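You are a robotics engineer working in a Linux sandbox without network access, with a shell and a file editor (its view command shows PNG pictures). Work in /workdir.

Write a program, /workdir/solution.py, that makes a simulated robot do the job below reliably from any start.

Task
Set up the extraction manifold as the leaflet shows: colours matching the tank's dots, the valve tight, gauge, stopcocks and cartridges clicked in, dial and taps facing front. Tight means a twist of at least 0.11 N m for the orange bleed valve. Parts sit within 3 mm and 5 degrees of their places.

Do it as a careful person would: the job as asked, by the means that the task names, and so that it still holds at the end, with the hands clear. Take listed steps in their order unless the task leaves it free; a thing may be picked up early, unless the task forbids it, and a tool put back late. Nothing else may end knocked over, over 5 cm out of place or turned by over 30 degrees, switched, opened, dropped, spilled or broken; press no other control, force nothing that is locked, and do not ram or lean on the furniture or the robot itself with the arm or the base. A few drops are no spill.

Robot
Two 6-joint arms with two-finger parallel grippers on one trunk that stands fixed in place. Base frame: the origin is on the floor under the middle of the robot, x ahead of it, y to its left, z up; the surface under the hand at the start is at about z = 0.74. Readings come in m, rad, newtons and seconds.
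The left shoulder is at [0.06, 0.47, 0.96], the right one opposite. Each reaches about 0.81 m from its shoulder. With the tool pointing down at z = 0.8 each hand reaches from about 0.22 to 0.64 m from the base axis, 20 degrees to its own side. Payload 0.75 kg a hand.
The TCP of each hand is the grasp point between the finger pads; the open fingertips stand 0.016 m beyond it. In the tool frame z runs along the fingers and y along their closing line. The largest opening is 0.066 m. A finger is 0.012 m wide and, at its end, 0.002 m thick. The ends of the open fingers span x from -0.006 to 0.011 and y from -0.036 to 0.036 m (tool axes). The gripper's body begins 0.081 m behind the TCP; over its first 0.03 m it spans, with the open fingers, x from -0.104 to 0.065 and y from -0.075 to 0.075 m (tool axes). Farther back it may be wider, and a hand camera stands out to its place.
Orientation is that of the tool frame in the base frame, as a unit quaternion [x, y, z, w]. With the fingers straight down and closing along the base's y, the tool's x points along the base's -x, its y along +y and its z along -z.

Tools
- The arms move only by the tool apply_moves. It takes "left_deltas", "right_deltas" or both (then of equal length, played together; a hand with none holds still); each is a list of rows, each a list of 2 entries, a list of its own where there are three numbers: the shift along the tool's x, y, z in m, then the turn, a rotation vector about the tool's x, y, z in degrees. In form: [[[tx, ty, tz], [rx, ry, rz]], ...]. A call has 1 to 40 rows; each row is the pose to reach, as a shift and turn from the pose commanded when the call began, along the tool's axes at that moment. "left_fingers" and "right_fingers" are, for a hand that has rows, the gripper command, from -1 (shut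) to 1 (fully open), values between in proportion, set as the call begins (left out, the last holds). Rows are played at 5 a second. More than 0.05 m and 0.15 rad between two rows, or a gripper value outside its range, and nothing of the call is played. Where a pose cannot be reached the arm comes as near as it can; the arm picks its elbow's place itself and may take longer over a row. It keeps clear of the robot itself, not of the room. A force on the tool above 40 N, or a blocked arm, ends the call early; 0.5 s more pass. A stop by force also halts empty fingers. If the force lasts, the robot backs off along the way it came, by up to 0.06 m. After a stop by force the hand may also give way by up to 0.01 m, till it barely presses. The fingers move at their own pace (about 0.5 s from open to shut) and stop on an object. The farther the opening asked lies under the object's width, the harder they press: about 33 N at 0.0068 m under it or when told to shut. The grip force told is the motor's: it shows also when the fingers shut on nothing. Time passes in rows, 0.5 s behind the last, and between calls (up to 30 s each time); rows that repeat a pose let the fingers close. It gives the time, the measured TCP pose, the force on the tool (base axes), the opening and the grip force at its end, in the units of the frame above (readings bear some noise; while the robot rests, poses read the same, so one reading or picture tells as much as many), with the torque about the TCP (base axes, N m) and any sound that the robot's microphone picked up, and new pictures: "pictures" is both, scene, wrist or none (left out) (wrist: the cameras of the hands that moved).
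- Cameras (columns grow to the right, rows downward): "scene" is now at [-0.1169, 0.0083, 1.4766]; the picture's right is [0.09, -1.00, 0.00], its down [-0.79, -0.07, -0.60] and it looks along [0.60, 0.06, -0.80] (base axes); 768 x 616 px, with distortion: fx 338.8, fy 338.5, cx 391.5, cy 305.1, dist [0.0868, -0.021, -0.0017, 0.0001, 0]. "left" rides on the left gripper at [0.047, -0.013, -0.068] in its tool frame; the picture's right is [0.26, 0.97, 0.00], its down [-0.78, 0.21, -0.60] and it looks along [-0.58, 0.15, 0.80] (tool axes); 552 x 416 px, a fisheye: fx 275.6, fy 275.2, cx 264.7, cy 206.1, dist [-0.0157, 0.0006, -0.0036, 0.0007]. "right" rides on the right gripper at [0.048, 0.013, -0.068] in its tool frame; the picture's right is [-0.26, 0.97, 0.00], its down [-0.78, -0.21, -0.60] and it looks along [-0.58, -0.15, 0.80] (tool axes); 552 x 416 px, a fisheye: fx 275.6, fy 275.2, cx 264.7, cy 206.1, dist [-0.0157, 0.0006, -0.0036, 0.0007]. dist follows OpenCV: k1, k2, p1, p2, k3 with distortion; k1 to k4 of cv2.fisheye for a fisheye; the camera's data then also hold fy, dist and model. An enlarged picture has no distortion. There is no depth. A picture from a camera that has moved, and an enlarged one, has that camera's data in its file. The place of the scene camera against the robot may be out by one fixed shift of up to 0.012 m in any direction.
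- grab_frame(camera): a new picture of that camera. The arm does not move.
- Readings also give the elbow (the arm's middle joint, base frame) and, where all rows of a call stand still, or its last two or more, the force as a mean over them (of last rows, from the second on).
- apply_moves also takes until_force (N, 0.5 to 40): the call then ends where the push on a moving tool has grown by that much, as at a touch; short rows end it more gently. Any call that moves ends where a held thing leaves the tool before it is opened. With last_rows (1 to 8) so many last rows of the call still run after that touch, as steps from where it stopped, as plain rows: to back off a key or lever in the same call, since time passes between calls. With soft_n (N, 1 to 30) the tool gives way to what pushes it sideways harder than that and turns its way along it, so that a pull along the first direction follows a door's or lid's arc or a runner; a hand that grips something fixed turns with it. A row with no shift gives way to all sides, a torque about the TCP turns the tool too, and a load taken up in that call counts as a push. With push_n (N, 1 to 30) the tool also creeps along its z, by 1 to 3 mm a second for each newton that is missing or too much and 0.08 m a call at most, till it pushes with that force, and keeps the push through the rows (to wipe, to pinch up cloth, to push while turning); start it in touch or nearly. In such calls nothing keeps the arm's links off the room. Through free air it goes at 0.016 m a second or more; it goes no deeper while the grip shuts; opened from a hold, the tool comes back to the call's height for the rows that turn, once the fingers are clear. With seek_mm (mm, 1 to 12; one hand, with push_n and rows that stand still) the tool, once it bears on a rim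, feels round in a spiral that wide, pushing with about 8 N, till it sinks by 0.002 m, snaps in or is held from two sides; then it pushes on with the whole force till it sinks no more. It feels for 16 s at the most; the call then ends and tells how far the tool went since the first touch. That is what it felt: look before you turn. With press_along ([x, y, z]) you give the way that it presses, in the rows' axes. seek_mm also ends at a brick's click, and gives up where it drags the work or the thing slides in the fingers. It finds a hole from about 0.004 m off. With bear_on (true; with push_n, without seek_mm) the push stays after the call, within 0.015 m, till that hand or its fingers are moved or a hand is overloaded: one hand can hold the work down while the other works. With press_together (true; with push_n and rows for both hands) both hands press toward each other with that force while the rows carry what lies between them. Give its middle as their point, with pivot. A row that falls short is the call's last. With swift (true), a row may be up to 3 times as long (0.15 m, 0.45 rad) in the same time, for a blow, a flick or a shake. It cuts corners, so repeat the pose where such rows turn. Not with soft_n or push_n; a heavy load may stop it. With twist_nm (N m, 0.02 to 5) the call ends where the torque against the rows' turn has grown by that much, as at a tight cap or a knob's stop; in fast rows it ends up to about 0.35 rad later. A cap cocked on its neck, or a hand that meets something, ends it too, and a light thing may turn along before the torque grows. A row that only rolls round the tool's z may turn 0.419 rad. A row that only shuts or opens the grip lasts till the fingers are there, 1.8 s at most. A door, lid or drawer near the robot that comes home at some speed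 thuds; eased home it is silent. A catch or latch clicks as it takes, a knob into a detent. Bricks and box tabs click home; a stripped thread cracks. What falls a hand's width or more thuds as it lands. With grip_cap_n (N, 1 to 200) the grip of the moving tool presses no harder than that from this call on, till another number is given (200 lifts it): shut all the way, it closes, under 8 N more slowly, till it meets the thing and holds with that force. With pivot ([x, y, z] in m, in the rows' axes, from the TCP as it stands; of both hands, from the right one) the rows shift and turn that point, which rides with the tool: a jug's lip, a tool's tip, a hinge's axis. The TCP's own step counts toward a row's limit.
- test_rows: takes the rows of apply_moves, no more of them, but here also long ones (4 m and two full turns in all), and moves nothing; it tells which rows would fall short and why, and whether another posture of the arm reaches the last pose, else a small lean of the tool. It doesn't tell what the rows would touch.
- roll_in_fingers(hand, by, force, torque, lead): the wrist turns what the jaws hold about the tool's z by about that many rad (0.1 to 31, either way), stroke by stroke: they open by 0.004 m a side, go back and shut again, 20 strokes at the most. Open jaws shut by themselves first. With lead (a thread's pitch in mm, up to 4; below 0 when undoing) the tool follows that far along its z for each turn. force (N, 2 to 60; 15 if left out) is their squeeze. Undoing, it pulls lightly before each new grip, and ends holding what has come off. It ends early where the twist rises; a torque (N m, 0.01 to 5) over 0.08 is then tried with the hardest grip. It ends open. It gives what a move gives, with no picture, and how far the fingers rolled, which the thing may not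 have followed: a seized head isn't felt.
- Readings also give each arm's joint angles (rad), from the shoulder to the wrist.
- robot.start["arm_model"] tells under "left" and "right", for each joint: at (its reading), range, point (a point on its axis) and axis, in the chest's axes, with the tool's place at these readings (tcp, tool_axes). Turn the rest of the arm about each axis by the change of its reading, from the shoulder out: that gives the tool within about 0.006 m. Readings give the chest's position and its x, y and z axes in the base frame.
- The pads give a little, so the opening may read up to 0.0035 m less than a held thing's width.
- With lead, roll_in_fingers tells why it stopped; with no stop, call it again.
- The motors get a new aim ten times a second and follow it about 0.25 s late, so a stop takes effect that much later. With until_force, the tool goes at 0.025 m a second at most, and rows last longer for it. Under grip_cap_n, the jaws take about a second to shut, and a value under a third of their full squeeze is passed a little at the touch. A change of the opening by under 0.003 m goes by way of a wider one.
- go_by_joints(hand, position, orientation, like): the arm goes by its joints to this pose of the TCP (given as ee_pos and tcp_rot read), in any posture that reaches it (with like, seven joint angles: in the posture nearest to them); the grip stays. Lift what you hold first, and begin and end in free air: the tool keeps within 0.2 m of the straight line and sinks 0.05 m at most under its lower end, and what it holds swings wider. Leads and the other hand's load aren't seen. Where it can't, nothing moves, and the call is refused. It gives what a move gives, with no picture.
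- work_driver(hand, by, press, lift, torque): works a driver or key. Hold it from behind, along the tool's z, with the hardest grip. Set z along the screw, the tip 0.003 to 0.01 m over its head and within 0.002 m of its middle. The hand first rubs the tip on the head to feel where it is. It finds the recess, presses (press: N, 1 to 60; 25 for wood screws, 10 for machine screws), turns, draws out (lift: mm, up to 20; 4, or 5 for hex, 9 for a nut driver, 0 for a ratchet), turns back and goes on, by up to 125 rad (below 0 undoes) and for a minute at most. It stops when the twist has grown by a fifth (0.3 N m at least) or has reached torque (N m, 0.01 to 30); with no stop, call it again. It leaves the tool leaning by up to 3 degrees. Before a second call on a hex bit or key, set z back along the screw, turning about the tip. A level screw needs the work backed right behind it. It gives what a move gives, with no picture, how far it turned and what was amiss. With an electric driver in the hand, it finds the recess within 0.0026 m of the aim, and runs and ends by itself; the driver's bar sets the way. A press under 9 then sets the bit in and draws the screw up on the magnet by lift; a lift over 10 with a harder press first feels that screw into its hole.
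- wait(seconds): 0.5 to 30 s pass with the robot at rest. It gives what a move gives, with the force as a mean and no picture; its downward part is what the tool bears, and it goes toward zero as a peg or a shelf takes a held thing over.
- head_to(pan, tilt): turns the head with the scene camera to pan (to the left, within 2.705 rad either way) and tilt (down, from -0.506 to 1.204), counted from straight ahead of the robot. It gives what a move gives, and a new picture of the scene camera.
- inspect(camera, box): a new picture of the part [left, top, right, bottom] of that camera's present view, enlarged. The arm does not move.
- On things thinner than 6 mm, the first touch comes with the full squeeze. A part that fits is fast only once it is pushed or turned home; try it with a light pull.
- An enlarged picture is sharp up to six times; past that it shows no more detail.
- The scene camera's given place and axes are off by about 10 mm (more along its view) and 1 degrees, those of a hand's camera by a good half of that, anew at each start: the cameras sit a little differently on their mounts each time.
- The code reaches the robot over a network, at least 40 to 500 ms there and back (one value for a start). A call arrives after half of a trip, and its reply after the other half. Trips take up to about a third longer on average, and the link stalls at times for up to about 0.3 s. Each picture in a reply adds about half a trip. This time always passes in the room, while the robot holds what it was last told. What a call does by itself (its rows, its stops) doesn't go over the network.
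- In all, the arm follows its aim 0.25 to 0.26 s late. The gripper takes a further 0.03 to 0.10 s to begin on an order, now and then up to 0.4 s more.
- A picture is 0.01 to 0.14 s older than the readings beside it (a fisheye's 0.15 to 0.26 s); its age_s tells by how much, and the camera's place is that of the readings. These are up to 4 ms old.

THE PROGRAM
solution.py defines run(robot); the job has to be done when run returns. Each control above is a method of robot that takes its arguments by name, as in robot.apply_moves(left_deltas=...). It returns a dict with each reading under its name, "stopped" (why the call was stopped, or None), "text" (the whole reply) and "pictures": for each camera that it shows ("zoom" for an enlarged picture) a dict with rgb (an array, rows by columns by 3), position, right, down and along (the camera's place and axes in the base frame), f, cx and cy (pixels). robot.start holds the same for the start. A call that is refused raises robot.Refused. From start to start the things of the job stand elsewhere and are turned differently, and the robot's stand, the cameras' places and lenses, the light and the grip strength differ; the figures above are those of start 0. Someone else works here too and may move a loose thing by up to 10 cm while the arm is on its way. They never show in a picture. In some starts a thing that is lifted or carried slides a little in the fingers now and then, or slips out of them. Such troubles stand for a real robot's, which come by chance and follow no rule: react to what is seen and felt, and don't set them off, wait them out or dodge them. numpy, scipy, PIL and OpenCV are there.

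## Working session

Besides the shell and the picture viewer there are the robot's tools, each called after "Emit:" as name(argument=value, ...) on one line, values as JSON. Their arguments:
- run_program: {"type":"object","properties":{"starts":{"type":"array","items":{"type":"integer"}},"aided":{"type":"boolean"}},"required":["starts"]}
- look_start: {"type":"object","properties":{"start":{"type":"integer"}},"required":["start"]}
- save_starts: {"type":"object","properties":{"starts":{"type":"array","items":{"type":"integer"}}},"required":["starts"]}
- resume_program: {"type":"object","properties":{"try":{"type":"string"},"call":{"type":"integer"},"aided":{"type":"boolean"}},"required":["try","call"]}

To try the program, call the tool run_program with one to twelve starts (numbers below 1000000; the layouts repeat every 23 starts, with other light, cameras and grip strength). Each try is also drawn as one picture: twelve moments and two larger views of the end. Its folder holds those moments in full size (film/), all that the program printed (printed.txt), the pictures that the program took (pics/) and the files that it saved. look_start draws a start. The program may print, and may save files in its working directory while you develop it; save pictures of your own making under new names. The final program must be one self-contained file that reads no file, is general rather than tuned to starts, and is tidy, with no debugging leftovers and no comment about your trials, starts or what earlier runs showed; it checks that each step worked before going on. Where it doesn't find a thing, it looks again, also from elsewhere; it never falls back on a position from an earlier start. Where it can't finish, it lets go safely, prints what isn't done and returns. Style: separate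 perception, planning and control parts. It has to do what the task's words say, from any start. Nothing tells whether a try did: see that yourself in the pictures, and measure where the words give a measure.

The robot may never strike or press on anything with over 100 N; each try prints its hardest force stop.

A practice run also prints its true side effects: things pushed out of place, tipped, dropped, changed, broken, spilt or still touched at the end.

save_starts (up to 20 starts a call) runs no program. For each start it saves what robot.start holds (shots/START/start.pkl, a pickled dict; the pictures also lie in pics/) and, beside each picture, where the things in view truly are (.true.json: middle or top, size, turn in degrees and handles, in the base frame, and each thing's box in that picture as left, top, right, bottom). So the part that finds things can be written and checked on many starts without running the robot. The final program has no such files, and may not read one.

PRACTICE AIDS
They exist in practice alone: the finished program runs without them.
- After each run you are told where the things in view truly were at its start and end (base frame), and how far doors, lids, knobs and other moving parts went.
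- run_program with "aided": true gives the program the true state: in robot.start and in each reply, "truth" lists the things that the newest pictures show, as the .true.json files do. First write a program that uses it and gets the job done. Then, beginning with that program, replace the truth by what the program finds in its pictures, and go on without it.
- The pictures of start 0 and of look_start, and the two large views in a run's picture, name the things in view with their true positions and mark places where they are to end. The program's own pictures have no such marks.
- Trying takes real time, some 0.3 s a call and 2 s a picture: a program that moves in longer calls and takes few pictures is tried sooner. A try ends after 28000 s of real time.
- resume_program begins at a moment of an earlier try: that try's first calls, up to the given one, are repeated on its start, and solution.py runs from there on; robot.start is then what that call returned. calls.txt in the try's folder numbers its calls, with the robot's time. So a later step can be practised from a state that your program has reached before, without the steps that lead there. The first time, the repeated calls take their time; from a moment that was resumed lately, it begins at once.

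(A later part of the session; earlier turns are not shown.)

View /workdir/runs/030_start1/film.png

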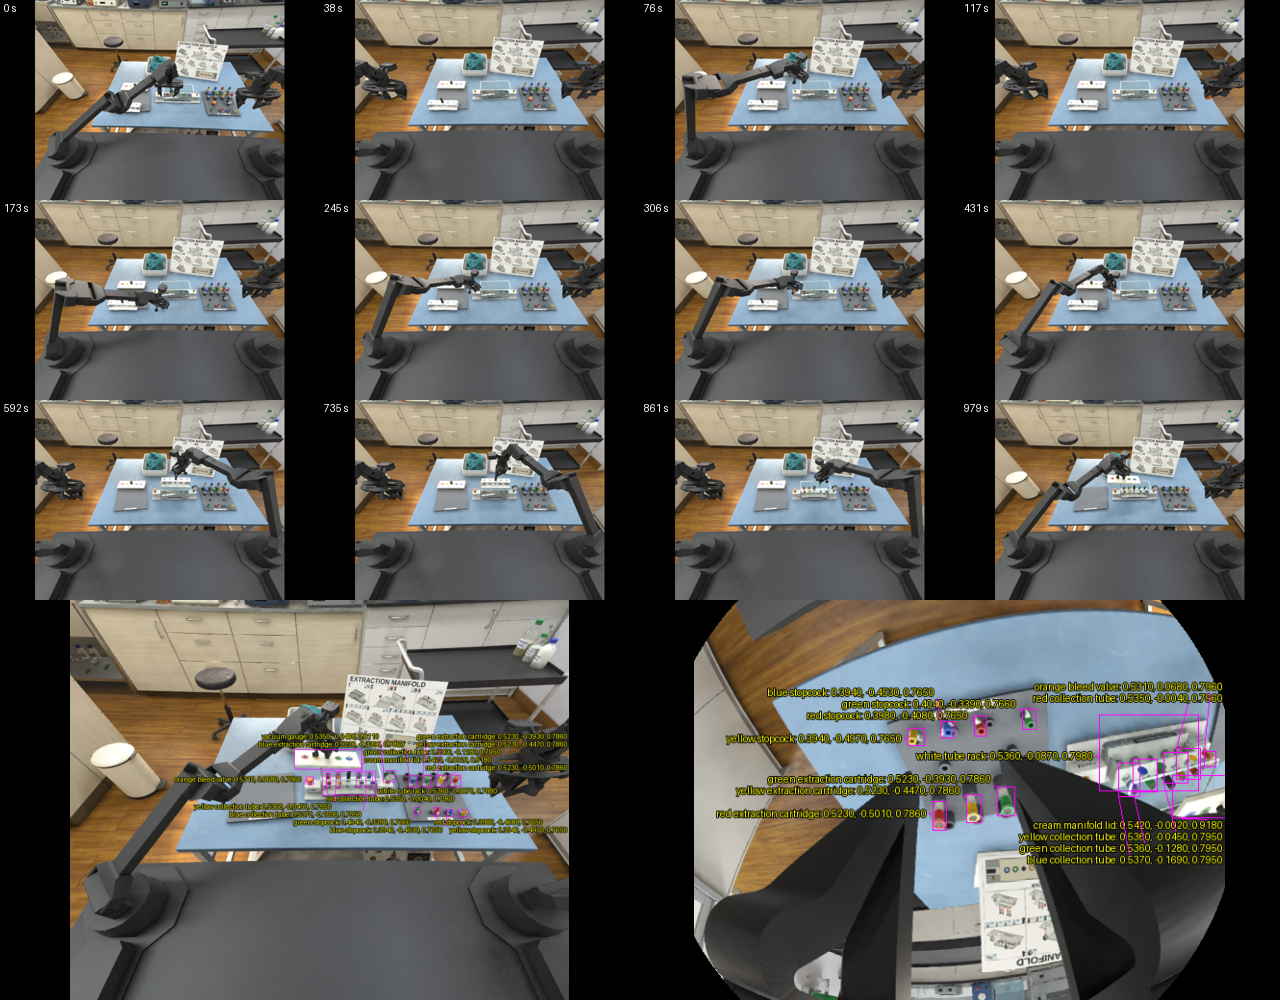

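```bash
cd /workdir; wc -l dev/src/*.py; cat dev/x4.py; cat dev/lg; ls runs | tail -20
```

```text
   181 dev/src/a_geom.py
   148 dev/src/b_solid.py
   213 dev/src/c_things.py
   417 dev/src/d_fit.py
    98 dev/src/d_search.py
    72 dev/src/e1_arm.py
    36 dev/src/e2_eyes.py
   167 dev/src/f_world.py
   165 dev/src/f_zfind.py
   285 dev/src/g_plan.py
   174 dev/src/h_hand.py
   409 dev/src/i_job.py
  2365 total
"""Development harness: logging, overlays, state dumps."""
exec(open('/workdir/dev/lib.py').read())
import re,traceback
def log(*a):
    with open('log.txt','a') as f: print(*a,file=f)
class D: n=0; truth=None; shots=0; reply=None; job=None; t=0; fits=[]; views=False; t0=time.time(); known={}
def wrap_(cls,name):
    def deco(f):
        old=getattr(cls,name); setattr(cls,name,lambda *a,**k:f(old,*a,**k)); return f
    return deco
@wrap_(Link,'call')
def _(old,s,name,**kw):
    try: r=old(s,name,**kw)
    finally: D.n+=1
    D.reply=r; D.t=r.get('t',D.t)
    if r.get('truth'): D.truth=r['truth']; track(r['truth'])
    extra=[l for l in r['text'].split('\n') if re.search('heard|went since|stopped|short|amiss|rolled',l)]
    if extra: log('   call',D.n,name,extra)
    return r
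def part_of(w,name):
    ws=name.split(); col={v:k for k,v in COLOURS.items()}.get(ws[0]); return w.parts.get((ws[-1],col))
def track(truth):
    for t in truth:
        p=part_of(D.job.world,t['name']) if D.job else None; o=D.known.get(t['name'])
        if o and p is not D.part and (norm(np.subtract(t['centre'],o['centre']))>4*MM or abs(t['tilt']-o['tilt'])>8) and not (p and p.seated and o.get('own')): log('   TRUTH call',D.n,t['name'],'moved',o['centre'],'->',t['centre'],'tilt',o['tilt'],t['tilt'])
        D.known[t['name']]=dict(t,own=p is D.part)
D.part=None
def true_of(part):
    for t in D.truth or []:
        if part_of(D.job.world,t['name']) is part: return t
def err(part):
    t=true_of(part)
    if not t: return ''
    s='err %s tilt %s/%.0f'%(((part.middle()-t['centre'])/MM).round(1),t['tilt'],angle_between(part.world[:3,2],EZ)/DEG)
    if not part.kind.round and t['tilt']<20: s+=' yaw %.0f/%.1f'%(wrap((t['yaw']+90)*DEG)/DEG,math.atan2(part.world[1,0],part.world[0,0])/DEG)
    return s
@wrap_(Fit,'__init__')
def _(old,s,*a): old(s,*a); s.kept=False; D.fits.append(s)
@wrap_(Fit,'keep')
def _(old,s): old(s); s.kept=True
def sup(f,t,v):
    m=[e.matched[e.owner==e.targets.index(t)] for e in f.edges if e.view is v and t in e.targets]; m=np.concatenate(m) if m else np.zeros(0)
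    return '%.0f/%d'%(100*m.sum()/max(len(m),1),len(m))
def save(s,f,name):
    for v,tg in f.sightings:
        cv2.imwrite('v%03d_%s.jpg'%(D.shots,name.replace(' ','_')),draw(v,tg,s.scenery(),f),[1,85])
        if D.views: pickle.dump(dict(truth=D.truth,scene=v.camera is s.camera,image=(v.image*255).round().clip(0,255).astype(np.uint8),f=v.f,centre=v.centre,cam=v.camera.world,things={t.name:t.world for t in s.things()},targets=[getattr(t,'name',None) for t in tg],body={h:[b.world for b in a.body] for h,a in s.arms.items()}),open('view%03d.pkl'%D.shots,'wb'))
        D.shots+=1
@wrap_(World,'study')
def _(old,s,targets,cameras,*a,**k):
    D.fits=[]; t0=time.process_time(); before=targets[0].local.copy(); ok=old(s,targets,cameras,*a,**k)
    f=next((f for f in D.fits if f.kept),D.fits[0]); n=D.shots; save(s,f,targets[0].name); show=list(targets)+list(k.get('besides',[]))[:1]
    log('  v%d'%n,'ok' if ok else 'FAIL','%d/%d'%(D.fits.index(f)+1,len(D.fits)),'+'.join(c[0] for c in cameras),*[t.name.split()[-1]+' '+','.join(sup(f,t,v) for v,_ in f.sightings) for t in show],*['f%.0f'%(100*np.mean([f.support(t)[0] for t in s.arms[c].fingers])) for c in cameras if c!='scene'],'s%.1f'%f.surprise(),d6(step_between(before,targets[0].local)).round(1),err(targets[0]) if isinstance(targets[0],Part) else '',*(['alt']+['%.2f'%g.support(targets[0])[0] for g in D.fits] if len(D.fits)>1 else []))
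    D.fits=[]; return ok
@wrap_(World,'study_fingers')
def _(old,s,side):
    D.fits=[]; a=s.arms[side]; b=a.camera.local.copy(); old(s,side); f=D.fits[0]; save(s,f,'fingers')
    log('  v%d fingers'%(D.shots-1),side,*['%.2f/%d'%f.support(t) for t in a.fingers],'s%.1f'%f.surprise(),d6(step_between(b,a.camera.local)).round(1))
@wrap_(Finder,'pin')
def _(old,s,thing,view,pixel):
    D.fits=[]; ok=old(s,thing,view,pixel); w=s.world
    if D.fits and (view.camera is not w.camera or D.part or not ok):
        f=D.fits[-1]; save(w,f,'pin_'+thing.name); log('  v%d pin'%(D.shots-1),thing.name,ok,*['%.2f'%g.support(thing)[0] for g in D.fits],thing.middle().round(3),err(thing) if isinstance(thing,Part) else '')
    D.fits=[]; return ok
@wrap_(Finder,'survey')
def _(old,s):
    old(s); w=s.world; log('SURVEY call',D.n,'tank',w.tank.world[:3,3].round(3),'lost',[t.name for t in [w.tank,w.tray,w.mat,*w.parts.values()] if not t.found],'lying',[p.name for p in w.parts.values() if p.found and p.world[2,2]<.9])
@wrap_(Planner,'leg')
def _(old,s,part):
    t0=time.process_time(); l=old(s,part)
    if D.part is not part: return l
    if l is None: log('PLAN',part.name,'none'); return l
    R=l.grasp[:3,:3]; tl=lambda T:'%.0f@%.0f'%(angle_between(T[:3,2],-EZ)/DEG,math.atan2(T[1,1],T[0,1])/DEG-90)
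    log('PLAN call',D.n,part.name,l.side,'final' if l.final else 'to %s tilt %.0f'%(l.target[:2,3].round(2),angle_between(l.target[:3,2],EZ)/DEG),'h %.0f'%(apply(l.grasp,FINGERTIP-EZ*Kind.DEPTH)[2]/MM),'lean %.0f'%(math.atan2(-R[2,0],-R[2,2])/DEG),'pick',tl(part.world@l.grasp),'put',tl(l.target@l.grasp),'gap %.1f'%((l.taking.opening-l.width)/2/MM) if l.taking else 'held','%.1fs'%(time.process_time()-t0))
    return l
_lower=Fitter.lower
def lower(hand,tool_at):
    n=D.n; h=_lower(hand,tool_at); log('  lower %.1f calls %d'%(h/MM,D.n-n),'off',((hand.arm.tool.world-tool_at(0))[:2,3]/MM).round(1)); return h
Fitter.lower=staticmethod(lower)
@wrap_(Fitter,'bring')
def _(old,s,part,leg):
    n=D.n; f=old(s,part,leg); a=s.hands[leg.side].arm
    log('  hover call',D.n,d6(step_between(f(0)@part.local,part.world)).round(1),'inhand',d6(step_between(inv(leg.grasp),part.local)).round(1),'w %.1f'%(a.width/MM),'calls',D.n-n); return f
@wrap_(Fitter,'tighten')
def _(old,s,v):
    tw=[]; f=Hand.follow
    def follow(h,path,*a,**k):
        r=f(h,path,*a,**k)
        if k.get('rest')==3: z=h.arm.tool.world[:3,2]; tw.append('%.0f'%(100*r[h.side+'_wrist_torque']@z/z[2] if 0 else 100*(r[h.side+'_wrist_torque']@z)/z[2])); D.arc=(h.side,len(path),angle_between(z,-EZ)/DEG)
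        return r
    Hand.follow=follow; D.arc=None
    try: old(s,v)
    finally: Hand.follow=f; log('  tighten call',D.n,D.arc,' '.join(tw))
@wrap_(World,'accept')
def _(old,s,part):
    m=s.misfit(part); old(s,part); t=true_of(part); log('SEATED call',D.n,'t %.0f'%D.t,'real %.0f'%(time.time()-D.t0),part.name,'misfit %.1f %.1f %.1f %.1f'%(m[0]/MM,m[1]/MM,m[2]/DEG,m[3]/DEG),*([t['centre'],t['yaw'],t['tilt']] if t else []))
@wrap_(Job,'install')
def _(old,s,part):
    dump(s,part.name.replace(' ','_')+'.pkl'); D.part=part; old(s,part); D.part=None
@wrap_(Job,'step')
def _(old,s,part):
    try: return old(s,part)
    except Mishap as m: log('MISHAP call',D.n,part.name,m,'|',' < '.join(f.name for f in traceback.extract_tb(m.__traceback__)[::-1] if f.name not in ('_','<lambda>'))[:80]); raise
@wrap_(Job,'recover')
def _(old,s,*a):
    try: return old(s,*a)
    except Mishap as m: log('MISHAP in recover',D.n,m,'|',' < '.join(f.name for f in traceback.extract_tb(m.__traceback__)[::-1] if f.name not in ('_','<lambda>'))[:80]); raise
def dump(job,name):
    link=job.scout.link; robot=link.robot; link.robot=None
    try: pickle.dump((job,D.n),open(name,'wb'))
    finally: link.robot=robot
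    with open('dumps.txt','a') as f: print(name,D.n,file=f)
def load(robot,name):
    job,D.n=pickle.load(open(name,'rb')); job.scout.link.robot=robot; D.job=job; D.truth=robot.start.get('truth')
    w=job.world; kinds=make_kinds(); w.tank.shape,w.tray.shape,w.mat.shape=tank_shape(),tray_shape(),mat_shape()
    for (k,c),p in w.parts.items(): p.kind=kinds[k]; p.shape=p.kind.shape(c)
    job.scout.prepare=lambda:None
    return job
def say(tag,h):
    r=D.reply; log(tag,'F',r.get(h+'_ft_force'),'w',r.get(h+'_gripper_width'),'g',r.get(h+'_grasp_force'),'tq',r.get(h+'_wrist_torque'))
def go(robot,name=None):
    j=D.job=load(robot,name) if name else Job(robot)
    if name: del j.scout.prepare; Scout.prepare=lambda s:None
    try: j.run()
    except Exception: log(traceback.format_exc())
    log('END call',D.n,'t %.0f'%D.t,'real %.0f'%(time.time()-D.t0),'cpu %.0f'%time.process_time(),'undone',[p.name for p in j.world.parts.values() if not p.seated])
#!/bin/bash
# compact log: lg RUN [from-line]
for d in /workdir/runs/$1*; do echo "== $d"; tail -n +${2:-1} $d/log.txt | sed -e 's/\[ */[/g; s/  */ /g; s/apply_moves//; s/the commanded pose is now the measured one//; s/the [a-z]* tool went since the first touch/went/; s/stopped in row [0-9]* ([a-z]* hand): it sank and bears again, or is held from two sides/sank/' | grep -v '^ File\|^ *[~^]*$' | cut -c1-200; done
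025_start6
026_start6
027_start0
027_start2
027_start3
027_start4
027_start5
027_start7
028_start24
028_start29
028_start31
028_start32
028_start33
028_start34
029_start1
029_start3
029_start6
030_start1
030_start3
030_start6
```

```bash
cd /workdir; cat dev/src/i_job.py
```

```text
class Mover:
    """Takes the hands from place to place. While one works, the other waits at its side."""

    def __init__(self, link, planner):
        self.planner, self.world, self.parked = planner, planner.world, set()
        self.hands = {side: Hand(link, arm) for side, arm in self.world.arms.items()}

    def go(self, side, T, **options):
        hand = self.hands[side]
        if not hand.exact:
            hand.stroke(hand.arm.angles)
        path = self.planner.way(side, hand.angles_for(T))
        if path is None:
            raise Mishap('no free way was found')
        self.parked.discard(side)
        hand.follow(path, **options)

    def park(self, *sides):
        for side in sides:
            if side not in self.parked:
                self.go(side, pose([0.27, 0.42 * SIDES[side], 1.03], leaning(0, 0.15)))
                self.parked.add(side)

    def travel(self, side, T, **options):
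        self.park(*(other for other in SIDES if other != side))
        self.go(side, T, **options)

    def peer(self, side, point, distance, heading, lean):
        """Bring a hand's camera to look at a point, leaning more if need be. False where it cannot."""
        arm = self.world.arms[side]
        for more in (0, 0.15, 0.3, 0.45):
            R = leaning(heading, lean + more)
            T = pose(point - R @ (arm.camera.local[:3, 3] + unit([-0.12, 0, 1]) * distance), R)
            goal = arm.angles_for(T)
            if arm.chain.room(goal) > 0.08 and self.planner.gap(side, T) > 15 * MM and self.planner.way(side, goal):
                self.travel(side, T, rest=1)
                return True
        return False

    def get_clear(self, side):
        """From wherever a mishap left it, take a hand up and to its side."""
        hand, load = self.hands[side], self.world.load(side)
        if load and hand.arm.width < 1.5 * MM:
            self.world.lose(load)
        if self.world.load(side):
            hand.shift(EZ * float(np.clip(self.world.tank.world[2, 3] + 0.15 - load.points()[:, 2].min(), 0, load.kind.rise)))
        else:
            hand.grip(min(hand.arm.width + 8 * MM, WIDEST), grip_cap_n=200)
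            hand.shift(-hand.arm.tool.world[:3, 2] * 35 * MM)
        hand.shift(EZ * 40 * MM)
        self.park(side)


class Scout:
    """Gets to know the room and the robot's own errors, and seeks what is lost."""

    def __init__(self, link, mover):
        self.link, self.mover, self.world, self.finder = link, mover, mover.world, Finder(mover.world)

    def prepare(self):
        world, eyes = self.world, self.world.eyes
        self.mover.park(*SIDES)
        picture = self.link.call('head_to', pan=0.0, tilt=0.88)['pictures']['scene']
        world.put(world.camera, camera_pose(picture), spread((9, 9, 18), 0.7))
        eyes.balances['scene'] = eyes.zoom('scene', Finder.FIELD).balance([world.table])
        self.finder.chart_table()
        self.finder.survey()
        for side, hand in self.mover.hands.items():
            eyes.balances[side] = eyes.zoom(side, Finder.FIELD * [1, 0.25, 1] + EY * 0.3 * SIDES[side]).balance(world.scenery())
            for opening in (16 * MM, WIDEST):
                hand.grip(opening)
                world.study_fingers(side)
        if not world.tank.found:
            self.search(world.tank)
        for side in SIDES:
            self.calibrate(side)
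        self.mover.park(*SIDES)
        self.finder.chart_table()
        world.back.state, world.back.parent = world.back.world, None

    def calibrate(self, side):
        """Look at known things from several postures, so that the arm's offsets come out."""
        world, s = self.world, SIDES[side]
        near = [thing for thing in ([world.mat, *world.of_kind('rack'), *world.of_kind('lid')] if s > 0 else [world.tray]) if thing.found]
        near = min(near, key=lambda thing: norm(thing.middle() - world.arms[side].chain.shoulder), default=world.tank)
        for target, offset, distance, heading, lean in ((world.tank, (0, s * 0.05, 0.09), 0.25, -0.6, 0.6),
                                                        (world.tank, (0, s * 0.1, 0.09), 0.22, -1.3, 0.5),
                                                        (near, (0, 0, 0.06), 0.25, 0.2, 0.3)):
            if self.mover.peer(side, target.world[:3, 3] + offset, distance, s * heading, lean):
                upright = [part for part in world.parts.values() if part.found and part is not target and part.world[2, 2] > 0.9]
                world.study([target], [side], besides=upright * (target is near), least=0.45)

    def search(self, thing):
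        """Look for a lost thing with the hands' cameras: where it was last, then all over the table."""
        world = self.world
        spots = [np.array([x, y, TABLE_TOP + 0.03]) for x in (0.36, 0.5, 0.64) for y in (-0.42, -0.21, 0, 0.21, 0.42)]
        for spot in sorted(spots, key=lambda spot: norm(spot - thing.world[:3, 3])):
            side = 'left' if spot[1] > 0 else 'right'
            outward = spot - world.arms[side].chain.shoulder
            if self.mover.peer(side, spot, 0.32, math.atan2(outward[1], outward[0]), 0.1):
                self.finder.find_lost(side, spot + 0.13 * np.array([[-1, -1, 0], [-1, 1, 0], [1, -1, 0], [1, 1, 0]]))
            if thing.found:
                return
        raise Mishap('it is not found')


class Fitter:
    """What the hands do with a part. Each step raises a Mishap where it does not work."""

    HOVER, WATCH = 2.5 * MM, 14 * MM
    KNOB_OPENING, KNOB_GRIP, PITCH, TIGHT = 34 * MM, 15, 1 * MM, 0.11

    def __init__(self, mover, finder):
        self.mover, self.world, self.planner, self.hands, self.finder = mover, mover.world, mover.planner, mover.hands, finder
        self.attempt = None

    def approach(self, part, leg):
        """Bring the hand over a part and look at it. False where it lies otherwise than was planned for."""
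        world, hand, planned = self.world, self.hands[leg.side], part.world @ leg.grasp
        self.attempt = leg.side, planned
        watch = shifted(planned, leg.taking.back + EZ * 20 * MM)
        if hand.chain.room(hand.arm.angles_for(watch)) < 0.02:
            watch = shifted(planned, leg.taking.back)
        self.mover.travel(leg.side, watch, rest=1, **hand.fingers(leg.taking.opening))
        near = [thing for thing in (world.tank, world.tray) if thing.found and Obstacles([thing]).gaps(part.points()).min() < 15 * MM]
        cases = [{part: part.slid(0.3, 1)}, {part: part.slid(5, 10)}]
        trusted = part.sure or part.world[2, 2] > 0.9
        if not (trusted and world.study([part], [leg.side], cases=cases, besides=near, least=0.45 if part.sure or part.bulky else 0.55)):
            view = not part.bulky and world.eyes.zoom(leg.side, part.points(), 30 * MM)
            if not (view and self.finder.pin(part, view, view.project(apply(part.world, part.shape.heart(part.paint))))):
                world.lose(part)
                raise Mishap('it is not seen where it was')
        first, part.sure = not part.sure, True
        step = step_between(planned, part.world @ leg.grasp)
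        return norm(step[:3]) < 4 * MM and norm(step[3:]) < 0.1 and not (first and self.in_seat(part))

    def grasp(self, part, leg):
        hand = self.hands[leg.side]
        hand.arrive(part.world @ leg.grasp, leg.taking.back)
        hand.grip(0, grip_cap_n=200)
        if abs(hand.arm.width + PAD_GIVE - leg.width) > 2.5 * MM:
            part.sure = False
            raise Mishap('the fingers did not shut on it')
        self.world.belief.attach(part, hand.arm.tool)

    def take(self, part, leg):
        lift = part.kind.rise if self.world.misfit(part)[0] < 20 * MM else 0
        self.grasp(part, leg)
        part.fast = False
        self.hands[leg.side].shift(EZ * max(lift, Planner.LIFT), rest=1)
        self.look_in_hand(part, [leg.side])

    def look_in_hand(self, part, cameras, carrier=None, mouth=None, slip=1.0):
        """See how the part sits in the fingers and, if one is given, where its carrier is."""
        targets = [part, carrier] if carrier else [part]
        cases = [{part: part.slipped(amount)} for amount in (slip, 4, 9)]
        if carrier:
            cases = [{**case, carrier: carrier.slid(0.3, 0.1)} for case in cases]
            cases.append({part: part.slipped(slip), carrier: carrier.slid(6, 2)})
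        aim = part.points() if mouth is None else np.vstack([part.points(), mouth])
        part.sure = self.world.study(targets, cameras, aim, cases)
        if not part.sure:
            raise Mishap('it is not seen in the fingers, or its seat is not')

    def bring(self, part, leg):
        """Carry the part until it hovers exactly over its target. Gives the tool's pose for each height over that."""
        world, hand, kind = self.world, self.hands[leg.side], part.kind
        carrier = world.carrier(part)[0] if leg.final else None
        local = inv(carrier.world) @ leg.target if carrier else None
        depth, rise = (kind.depth, kind.rise) if carrier else (0, 30 * MM)

        def target(height=0.0):
            return shifted(carrier.world @ local if carrier else leg.target, EZ * height)

        def tool_at(height):
            return target(height) @ inv(part.local)

        def look(slip):
            mouth = apply(target(), [[0, 0, depth], [0, 0, depth - 8 * MM]])
            self.look_in_hand(part, [leg.side, 'scene'] if carrier else [leg.side], carrier, mouth, slip)

        self.attempt = leg.side, tool_at(0)
        self.mover.travel(leg.side, tool_at(rise))
        if rise > depth + self.WATCH + 20 * MM:
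            hand.follow(hand.line(tool_at(depth + self.WATCH + 10 * MM)))
        hand.arrive(tool_at(depth + self.WATCH), EZ * 10 * MM)
        look(1.0)
        if not self.planner.leaving(leg.side, part, tool_at(0), target(), leg.width):
            raise Mishap('there is no room for the hand as it holds the part')
        for attempt in range(5):
            hand.arrive(tool_at(depth + self.HOVER), EZ * 10 * MM)
            if attempt == 0 and carrier:
                look(0.2)
            if norm((inv(target()) @ part.world)[:2, 3] if carrier else (part.world - target())[:2, 3]) < 0.5 * MM:
                break
        return tool_at

    @staticmethod
    def lower(hand, tool_at):
        """Let the part down until it bears lightly; gives how high it then is."""
        def height():
            return hand.arm.tool.world[2, 3] - tool_at(0)[2, 3]

        aim = height()
        while aim > -6 * MM and height() - aim < 1.3 * MM:
            aim = max(aim - 12 * MM, 1.5 * MM) if aim > 3.5 * MM else aim - 1.6 * MM
            hand.follow([hand.angles_for(tool_at(aim))])
        return height()

    def place(self, part, leg):
        hand = self.hands[leg.side]
        tool_at = self.bring(part, leg)
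        if leg.final and part.kind.clicks:
            part.fast = 'snap' in hand.press(9, seek_mm=2.5)['text']
            if not part.fast:
                raise Mishap('it did not click')
        elif part.name == 'valve' and leg.final:
            if self.lower(hand, tool_at) > 7.5 * MM:
                hand.arrive(tool_at(part.kind.depth + self.HOVER), EZ * 10 * MM)
                hand.press(8, seek_mm=2.5)
            if hand.arm.tool.world[2, 3] - tool_at(0)[2, 3] > 7.5 * MM:
                raise Mishap('it did not go down')
        elif self.lower(hand, tool_at) > 4 * MM:
            raise Mishap('it did not go down')
        self.let_go(part, leg)

    def let_go(self, part, leg):
        world, hand = self.world, self.hands[leg.side]
        carrier = world.carrier(part)[0]
        world.belief.attach(part, None)
        access = self.planner.leaving(leg.side, part, hand.arm.tool.world, part.world, leg.width)
        access = access or Access(leg.width + 6 * MM, EZ * Planner.BACK, 0)
        hand.grip(access.opening)
        hand.shift(access.back, rest=1)
        cases = [{part: part.moved(part.world, shift, turn)} for shift, turn in ((1, 2), (4, 8))]
        if leg.final:
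            cases = [{**case, carrier: carrier.slid(0.7, 0.3)} for case in cases]
        if not world.study([part], [leg.side, 'scene'], cases=cases, besides=[carrier] * leg.final):
            world.lose(part)
            raise Mishap('it did not stay where it was put')

    def in_seat(self, part):
        """Whether the part is in its seat, though it may be turned there, or not be home."""
        aside, above, tilt, _ = self.world.misfit(part)
        slack = 2 if part.fast else 1
        return aside < slack * 2.2 * MM and abs(above) < (7 if part.name == 'valve' else slack * 2.5) * MM and tilt < slack * 4.5 * DEG

    def straighten(self, part, leg):
        """Turn a part in its seat until it faces the front."""
        hand = self.hands[leg.side]
        self.grasp(part, leg)
        for _ in range(2):
            about = pose(part.world[:3, 3])
            hand.stroke(hand.angles_for(about @ pose(rotation=rot_z(-self.world.misfit(part)[3])) @ inv(about) @ hand.arm.tool.world))
        self.let_go(part, leg)

    def tighten(self, valve):
        """Turn the valve down stroke by stroke. The grip is light, so that it slips soon after the valve is tight."""
        world = self.world
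        side, arc = self.planner.swing(valve, self.KNOB_OPENING)
        if side is None or len(arc) < 6:
            raise Mishap('there is no room to turn it')
        hand, stroke = self.hands[side], (len(arc) - 2) * 5 / 360
        self.attempt = None

        def look():
            cases = [{world.tank: world.tank.slid(shift, shift / 3), valve: valve.moved(valve.world, (0.3, 0.3, 2), 1)} for shift in (1, 6)]
            if not world.study([valve, world.tank], [side, 'scene'], valve.points(), cases):
                world.lose(valve)
                raise Mishap('it is not seen in its port')
            return world.misfit(valve)[1]

        def sweep():
            reply = hand.follow(hand.angles_for(origin @ arc[1::2]), rest=3)
            along = hand.arm.tool.world[:3, 2]
            return reply[f'{side}_wrist_torque'] @ along / along[2]

        world.belief.attach(valve, world.tank)
        self.mover.travel(side, shifted(pose(valve.world[:3, 3]) @ arc[0], EZ * 30 * MM), rest=1, **hand.fingers(self.KNOB_OPENING))
        left = float(np.clip(look(), 0, 4.5 * MM))
        origin = pose(world.seat(valve)[:3, 3] + EZ * (left - MM))
        hand.arrive(origin @ arc[0], EZ * 30 * MM)
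        twists = []
        while len(twists) < (left / self.PITCH + 2.5) / stroke and not valve.fast:
            hand.grip(0, grip_cap_n=self.KNOB_GRIP)
            if abs(hand.arm.width + PAD_GIVE - valve.kind.widths[0]) > 3 * MM:
                raise Mishap('the fingers did not shut on it')
            twists.append(sweep())
            hand.grip(self.KNOB_OPENING, grip_cap_n=200)
            valve.fast = len(twists) > 1 and min(twists[-2:]) > self.TIGHT + 0.05
            origin[2, 3] = max(origin[2, 3] - stroke * self.PITCH, world.seat(valve)[2, 3] - MM)
            hand.follow(hand.angles_for(origin @ arc[-3:1:-2]))
            hand.stroke(hand.angles_for(origin @ arc[0]))
        hand.shift(EZ * 30 * MM, rest=1)
        valve.fast = look() < 1.5 * MM and valve.fast
        if not valve.fast:
            raise Mishap('it did not get tight')

    def put_away(self, part):
        """Set a held part down gently on the free table, and leave it there."""
        side, T = self.world.holder(part), self.planner.aside(part)
        hand = self.hands[side]
        if T is not None:
            self.mover.travel(side, T)
        hand.press(2)
        self.world.lose(part)
        self.mover.get_clear(side)


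# ======================================================================================
# The job
# ======================================================================================


class Job:
    """Fits the parts in the leaflet's order. Each step is chosen by the part's state, so that a mishap is made good."""

    ORDER = ('valve', 'gauge', 'rack', 'tube', 'lid', 'stopcock', 'cartridge')
    MISHAPS, STEPS = 5, 30

    def __init__(self, robot):
        link = Link(robot)
        self.world = World(link)
        self.planner = Planner(self.world)
        self.mover = Mover(link, self.planner)
        self.scout = Scout(link, self.mover)
        self.fitter = Fitter(self.mover, self.scout.finder)

    def step(self, part):
        world, fitter = self.world, self.fitter
        if not part.found:
            return self.scout.search(part)
        held = world.holder(part)
        there = not held and part.sure and fitter.in_seat(part)
        if there and part.name == 'valve' and not part.fast:
            return fitter.tighten(part)
        home = there and (part.fast or not part.kind.clicks)
        if home and abs(world.misfit(part)[3]) < 3 * DEG:
            return world.accept(part)
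        leg = self.planner.leg(part)
        if leg is None:
            raise Mishap('no way to grasp and place it was found')
        if held:
            fitter.place(part, leg)
        elif fitter.approach(part, leg):
            if home and part.fast:
                fitter.straighten(part, leg)
            else:
                fitter.take(part, leg)
                fitter.place(part, leg)
        return None

    def recover(self, part, again):
        """After a mishap: clear the view, and find out where everything is. Again tells that it was not the first."""
        world = self.world
        if self.fitter.attempt:
            part.shunned.append(self.fitter.attempt)
        self.fitter.attempt = None
        was_near = world.misfit(part)[0] < 20 * MM
        for side in SIDES:
            if side not in self.mover.parked:
                self.mover.get_clear(side)
        if world.holder(part) and again and not part.sure:
            self.fitter.put_away(part)
        if was_near and not part.found:
            self.scout.finder.try_seat(part)
        self.scout.finder.review()

    def install(self, part):
        mishaps, upset = 0, False
        for _ in range(self.STEPS):
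            try:
                if upset:
                    self.recover(part, mishaps > 1)
                    upset = False
                if mishaps < self.MISHAPS:
                    self.step(part)
            except Mishap as mishap:
                print(f'{part.name}: {mishap}')
                mishaps, upset = mishaps + 1, True
            if part.seated or mishaps >= self.MISHAPS + 3 * upset:
                break
        if self.world.holder(part):
            self.fitter.put_away(part)

    def work(self):
        self.scout.prepare()
        for name in self.ORDER:
            parts = self.planner.order(self.world.of_kind(name))
            for part in parts + parts:
                if not part.seated:
                    self.install(part)
            if not all(part.seated for part in parts):
                return

    def run(self):
        try:
            self.work()
            self.mover.park(*SIDES)
        except Mishap as mishap:
            print(f'Stopped: {mishap}')
        undone = [part.name for part in self.world.parts.values() if not part.seated]
        print('Not done: ' + ', '.join(undone) if undone else 'The manifold is set up.')


def run(robot):
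    Job(robot).run()
```

```bash
cd /workdir; cat dev/src/e1_arm.py dev/src/e2_eyes.py dev/src/h_hand.py
```

```text
# ======================================================================================
# Perception: what is where
# ======================================================================================

SIDES = {'left': 1, 'right': -1}


def camera_pose(picture):
    axes = np.column_stack([picture['right'], picture['down'], picture['along']])
    return pose(picture['position'], Rotation.from_matrix(axes).as_matrix())


def tool_pose(reply, side):
    return pose(reply[f'{side}_ee_pos'], Rotation.from_quat(reply[f'{side}_tcp_rot']).as_matrix())


class Arm:
    """Where an arm truly is: its readings, their offsets, and a slack that changes as it moves."""

    SLACK = spread(0.8, 0.22)
    JITTER = spread(0.1, 0.04)

    def __init__(self, side, start, belief):
        self.side, self.belief = side, belief
        self.chain = Chain(start['arm_model'][side], np.array(start['chest position']))
        self.base = Frame()
        self.joints = Joints(self.chain, self.base)
        self.tool = Frame(parent=self.joints, shape=palm_shape(SIDES[side]))
        self.camera = Frame(inv(tool_pose(start, side)) @ camera_pose(start['pictures'][side]), self.tool)
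        self.fingers = [Frame(parent=self.tool, shape=finger_shape(k)) for k in (-1, 1)]
        self.limbs = [Frame(parent=self.base, shape=limb_shape(300)) for _ in range(2)]
        self.body = self.fingers + [self.tool] + self.limbs
        belief.doubt(self.base, spread(3, 0.1))
        belief.doubt(self.joints, np.diag(np.array([1.0, 1.0, 1.3, 2.2, 2.2, 2.2]) * DEG) ** 2)
        belief.doubt(self.tool, self.SLACK)
        belief.doubt(self.camera, spread((3.5, 3.5, 6), 0.6))
        self.width = WIDEST
        self.read(start)

    @property
    def angles(self):
        return self.joints.angles

    def read(self, reply):
        q = np.array(reply[f'{self.side}_joint angles'])[Chain.USED]
        reading = tool_pose(reply, self.side)
        for _ in range(2):
            T = self.chain.forward(q)
            weights = np.r_[[1 / (0.1 * MM)] * 3, [1 / (0.04 * DEG)] * 3]
            miss = np.r_[reading[:3, 3] - T[:3, 3], rotvec(reading[:3, :3] @ T[:3, :3].T)] * weights
            J = self.chain.jacobian(q) * weights[:, None]
            q = q + np.linalg.solve(J.T @ J + np.eye(6) / (0.1 * DEG) ** 2, J.T @ miss)
        travel = norm((q - self.angles) * [1, 1, 1, 0.5, 0.7, 0.3])
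        if travel > 3e-4:
            keep = math.exp(-travel / 0.8)
            self.tool.state = nudged(np.eye(4), keep * step_between(np.eye(4), self.tool.state))
            self.belief.doubt(self.tool, (1 - keep ** 2) * self.SLACK + self.JITTER, keep)
        self.joints.angles, self.width = q, reply[f'{self.side}_gripper_width']
        for k, finger in zip((-1, 1), self.fingers):
            finger.state = pose((0, k * self.width / 2, 0))
        points = self.chain.links(q + self.joints.state)[0]
        for limb, a, b in zip(self.limbs, points[1:], points[2:]):
            limb.state = pose(a, frame_along(b - a))

    def angles_for(self, T):
        """The joint readings at which the tool truly has this pose (or each of a stack of poses)."""
        return self.chain.inverse(inv(self.base.world) @ T @ inv(self.tool.local)) - self.joints.state

    def pose_at(self, q):
        return self.base.world @ self.chain.forward(q + self.joints.state) @ self.tool.local


class Eyes:
    """Takes enlarged pictures of places."""

    def __init__(self, link, cameras):
        self.link, self.cameras = link, cameras
        self.lenses = dict(link.robot.start['pictures'])
        self.balances = {name: np.ones(3) for name in cameras}

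    def pixels(self, name, points):
        """Where points lie in a camera's whole picture."""
        lens, p = self.lenses[name], apply(inv(self.cameras[name].world), points)
        off = np.maximum(np.hypot(p[:, 0], p[:, 1]), 1e-9)
        angle, k = np.arctan2(off, p[:, 2]), lens['dist']
        if lens['model'] == 'fisheye':
            out = angle * (1 + k[0] * angle ** 2 + k[1] * angle ** 4)
        else:
            out = np.tan(np.minimum(angle, 1.05))
            out = out * (1 + k[0] * out ** 2 + k[1] * out ** 4)
        return [lens['cx'], lens['cy']] + lens['f'] * p[:, :2] * (out / off)[:, None]

    def zoom(self, name, points, margin=8 * MM):
        """A view that holds the points, or None where they are not in the camera's picture."""
        camera, lens = self.cameras[name], self.lenses[name]
        size = np.array(lens['rgb'].shape[1::-1])
        pixels = self.pixels(name, points)
        pad = lens['f'] * margin / np.linalg.norm(points - camera.world[:3, 3], axis=1).min()
        low, high = np.maximum(pixels.min(0) - pad, 0), np.minimum(pixels.max(0) + pad, size)
        if (high - low < 4).any():
            return None
        half = np.maximum((high - low) / 2, size.min() / 12)
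        middle = np.clip((low + high) / 2, half, size - half)
        box = [int(v) for v in np.r_[middle - half, middle + half]]
        picture = self.link.call('inspect', camera=name, box=box)['pictures']['zoom']
        return View(picture, camera, self.balances[name]).crop(points, margin)


# ======================================================================================
# Control
# ======================================================================================


class Mishap(Exception):
    """A step did not work."""


class Link:
    """Passes calls to the robot and keeps the arms' readings up to date."""

    def __init__(self, robot):
        self.robot, self.arms = robot, []

    def call(self, name, **arguments):
        try:
            reply = getattr(self.robot, name)(**arguments)
        except self.robot.Refused as refusal:
            raise Mishap(f'the robot refused: {refusal}') from None
        for arm in self.arms:
            if f'{arm.side}_ee_pos' in reply:
                arm.read(reply)
        return reply


class Hand:
    """Moves one arm.

    A joint follows its command only once that leads it by enough to overcome weight and friction. The lead is learnt,
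    and a pose is met exactly by a last stroke in which every joint turns.
    """

    ROW_SHIFT, ROW_TURN = 0.04, 0.13
    LEAST = np.array([6, 8, 9, 11, 12, 10]) * 1e-3
    SCATTER = spread(0.25, 0.13)
    UNSURE = np.diag(np.tile([1.0, 3.5, 2.5, 1.5, 2.0, 1.0], 2) * 1e-3) ** 2

    def __init__(self, link, arm):
        self.link, self.arm, self.side, self.chain = link, arm, arm.side, arm.chain
        self.command, self.exact = arm.angles.copy(), False
        self.learnt, self.doubt = np.zeros(12), self.UNSURE.copy()
        self.habit = np.ones(6)

    def lead(self, q, way):
        """By how much the commands must lead joints that arrive at these angles turning this way (-1, 0 or 1 each)."""
        points, _, tool = self.chain.links(q)
        lever = math.hypot(*(0.3 * points[2] + 0.5 * points[3] + 0.2 * tool[:3, 3] - points[1])[:2])
        weight = 1e-3 * np.array([0, -3 - 45 * lever, -7, 0, -1, 0]) + self.learnt[:6]
        friction = 1e-3 * np.array([2.6, 3 + 40 * lever, 8, 3.5, 4, 3]) + self.learnt[6:]
        return weight + way * friction

    def way_to(self, q):
        return np.sign(q - self.arm.angles) * (np.abs(q - self.arm.angles) > self.LEAST / 4)

    def stroke(self, q):
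        """A short move through free air to these joint readings."""
        before, way = self.arm.angles, self.way_to(q)
        command = q + self.lead(q, way)
        T = self.chain.forward(command)
        reply = self.link.call('go_by_joints', hand=self.side, position=T[:3, 3].tolist(),
                               orientation=Rotation.from_matrix(T[:3, :3]).as_quat().tolist(),
                               like=np.insert(command, 2, 0.0).tolist())
        self.command, self.exact = command, True
        self.heed(reply)
        turned = way * (self.arm.angles - before) > self.LEAST / 2
        if turned.any() and np.abs(q - self.arm.angles).max() < 0.04:
            slope = np.hstack([np.eye(6), np.diag(way)])[turned]
            back = np.linalg.inv(self.chain.jacobian(q))[turned]
            noise = back @ self.SCATTER @ back.T
            gain = self.doubt @ slope.T @ np.linalg.inv(slope @ self.doubt @ slope.T + noise)
            self.learnt += gain @ (q - self.arm.angles)[turned]
            self.doubt += 0.002 * self.UNSURE - gain @ slope @ self.doubt
        return reply

    def run_up(self, goal, start):
        """The start, moved so that every joint turns well on the way to the goal, but the tool strays as little as can be."""
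        need = goal - start
        ways = np.array(list(itertools.product(*[[np.sign(n)] if abs(n) > least else [-1, 1] for n, least in zip(need, self.LEAST)])))
        turns = ways * np.maximum(ways * need, 1.5 * self.LEAST)
        stray = np.linalg.norm((turns - need) @ self.chain.jacobian(goal)[:3].T, axis=1)
        best = np.argmin(stray + 0.7 * MM * (ways != self.habit).sum(1))
        self.habit = ways[best]
        return goal - turns[best]

    def angles_for(self, T):
        q = self.arm.angles_for(T)
        if np.min(self.chain.room(q)) < 0.005:
            raise Mishap('it is out of reach')
        return q

    def arrive(self, T, back):
        """Bring the tool exactly to a pose nearby, by a run-up that begins so far back."""
        goal = self.angles_for(T)
        self.stroke(self.run_up(goal, self.angles_for(shifted(T, back))))
        self.stroke(goal)

    def play(self, commands, **options):
        """One call through these joint commands."""
        origin = self.chain.forward(self.command)
        steps = [step_between(origin, self.chain.forward(q)) for q in commands]
        rows = [[step[:3].tolist(), (step[3:] / DEG).tolist()] for step in steps]
        reply = self.link.call('apply_moves', **{f'{self.side}_deltas': rows}, **options)
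        self.command = commands[-1].copy()
        self.heed(reply, 'push_n' in options)
        return reply

    def heed(self, reply, pressing=False):
        """After a stop the robot holds where it is. Only a pressing hand is meant to be stopped."""
        if reply['stopped'] or pressing:
            self.command, self.exact = self.arm.angles.copy(), False
            if not pressing:
                raise Mishap(reply['stopped'])

    def rows_through(self, aims, pace=1.0):
        """Joint commands, one for each row, that go through the aims."""
        commands = [self.command]
        for aim in aims:
            count = 1
            while True:
                rows = np.linspace(commands[-1], aim, count + 1)
                poses = [self.chain.forward(row) for row in rows]
                size = max(max(norm(s[:3]) / self.ROW_SHIFT, norm(s[3:]) / self.ROW_TURN)
                           for s in map(step_between, poses, poses[1:])) / pace
                if size <= 1:
                    break
                count = max(count + 1, math.ceil(count * size))
            commands += list(rows[1:])
        return commands[1:]

    def follow(self, path, pace=1.0, rest=0, **options):
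        """Take the joint readings through the path."""
        aims, q = [], self.arm.angles
        for goal in path:
            way = np.sign(goal - q) * (np.abs(goal - q) > self.LEAST / 4)
            if not aims and np.abs(q + self.lead(q, way) - self.command).max() > 0.015:
                aims.append(q + self.lead(q, 0.7 * way))
            aims.append(goal + self.lead(goal, way))
            q = goal
        travel = min(1.0, norm(q - self.arm.angles) / 1.5)
        self.doubt = (1 - travel) * self.doubt + travel * self.UNSURE / 2
        commands = self.rows_through(aims, pace)
        commands += commands[-1:] * rest
        for k in range(0, len(commands), 30):
            reply = self.play(commands[k:k + 30], **options)
        return reply

    def line(self, T, spacing=12 * MM):
        """Joint angles along the straight way from the tool's pose to this one."""
        here = self.arm.tool.world
        step = step_between(here, T)
        count = max(1, math.ceil(max(norm(step[:3]) / spacing, norm(step[3:]) / 0.1)))
        return self.angles_for(np.array([nudged(here, step * k / count) for k in range(1, count + 1)]))

    def shift(self, way, **options):
        """Move the tool in a straight line, as far of the way as it reaches."""
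        for share in (1, 0.7, 0.4, 0.2):
            T = shifted(self.arm.tool.world, share * way)
            if self.chain.room(self.arm.angles_for(T)) > 0.01:
                return self.follow(self.line(T), **options)
        return None

    def press(self, force, **options):
        """Let the robot creep straight down until it presses with the force."""
        along = -self.arm.tool.world[2, :3]
        return self.play([self.command] * 3, push_n=force, press_along=along.tolist(), **options)

    def fingers(self, opening):
        return {f'{self.side}_fingers': float(np.clip(2 * opening / WIDEST - 1, -1, 1))}

    def grip(self, opening, **options):
        return self.play([self.command] * 3, **self.fingers(opening), **options)
```

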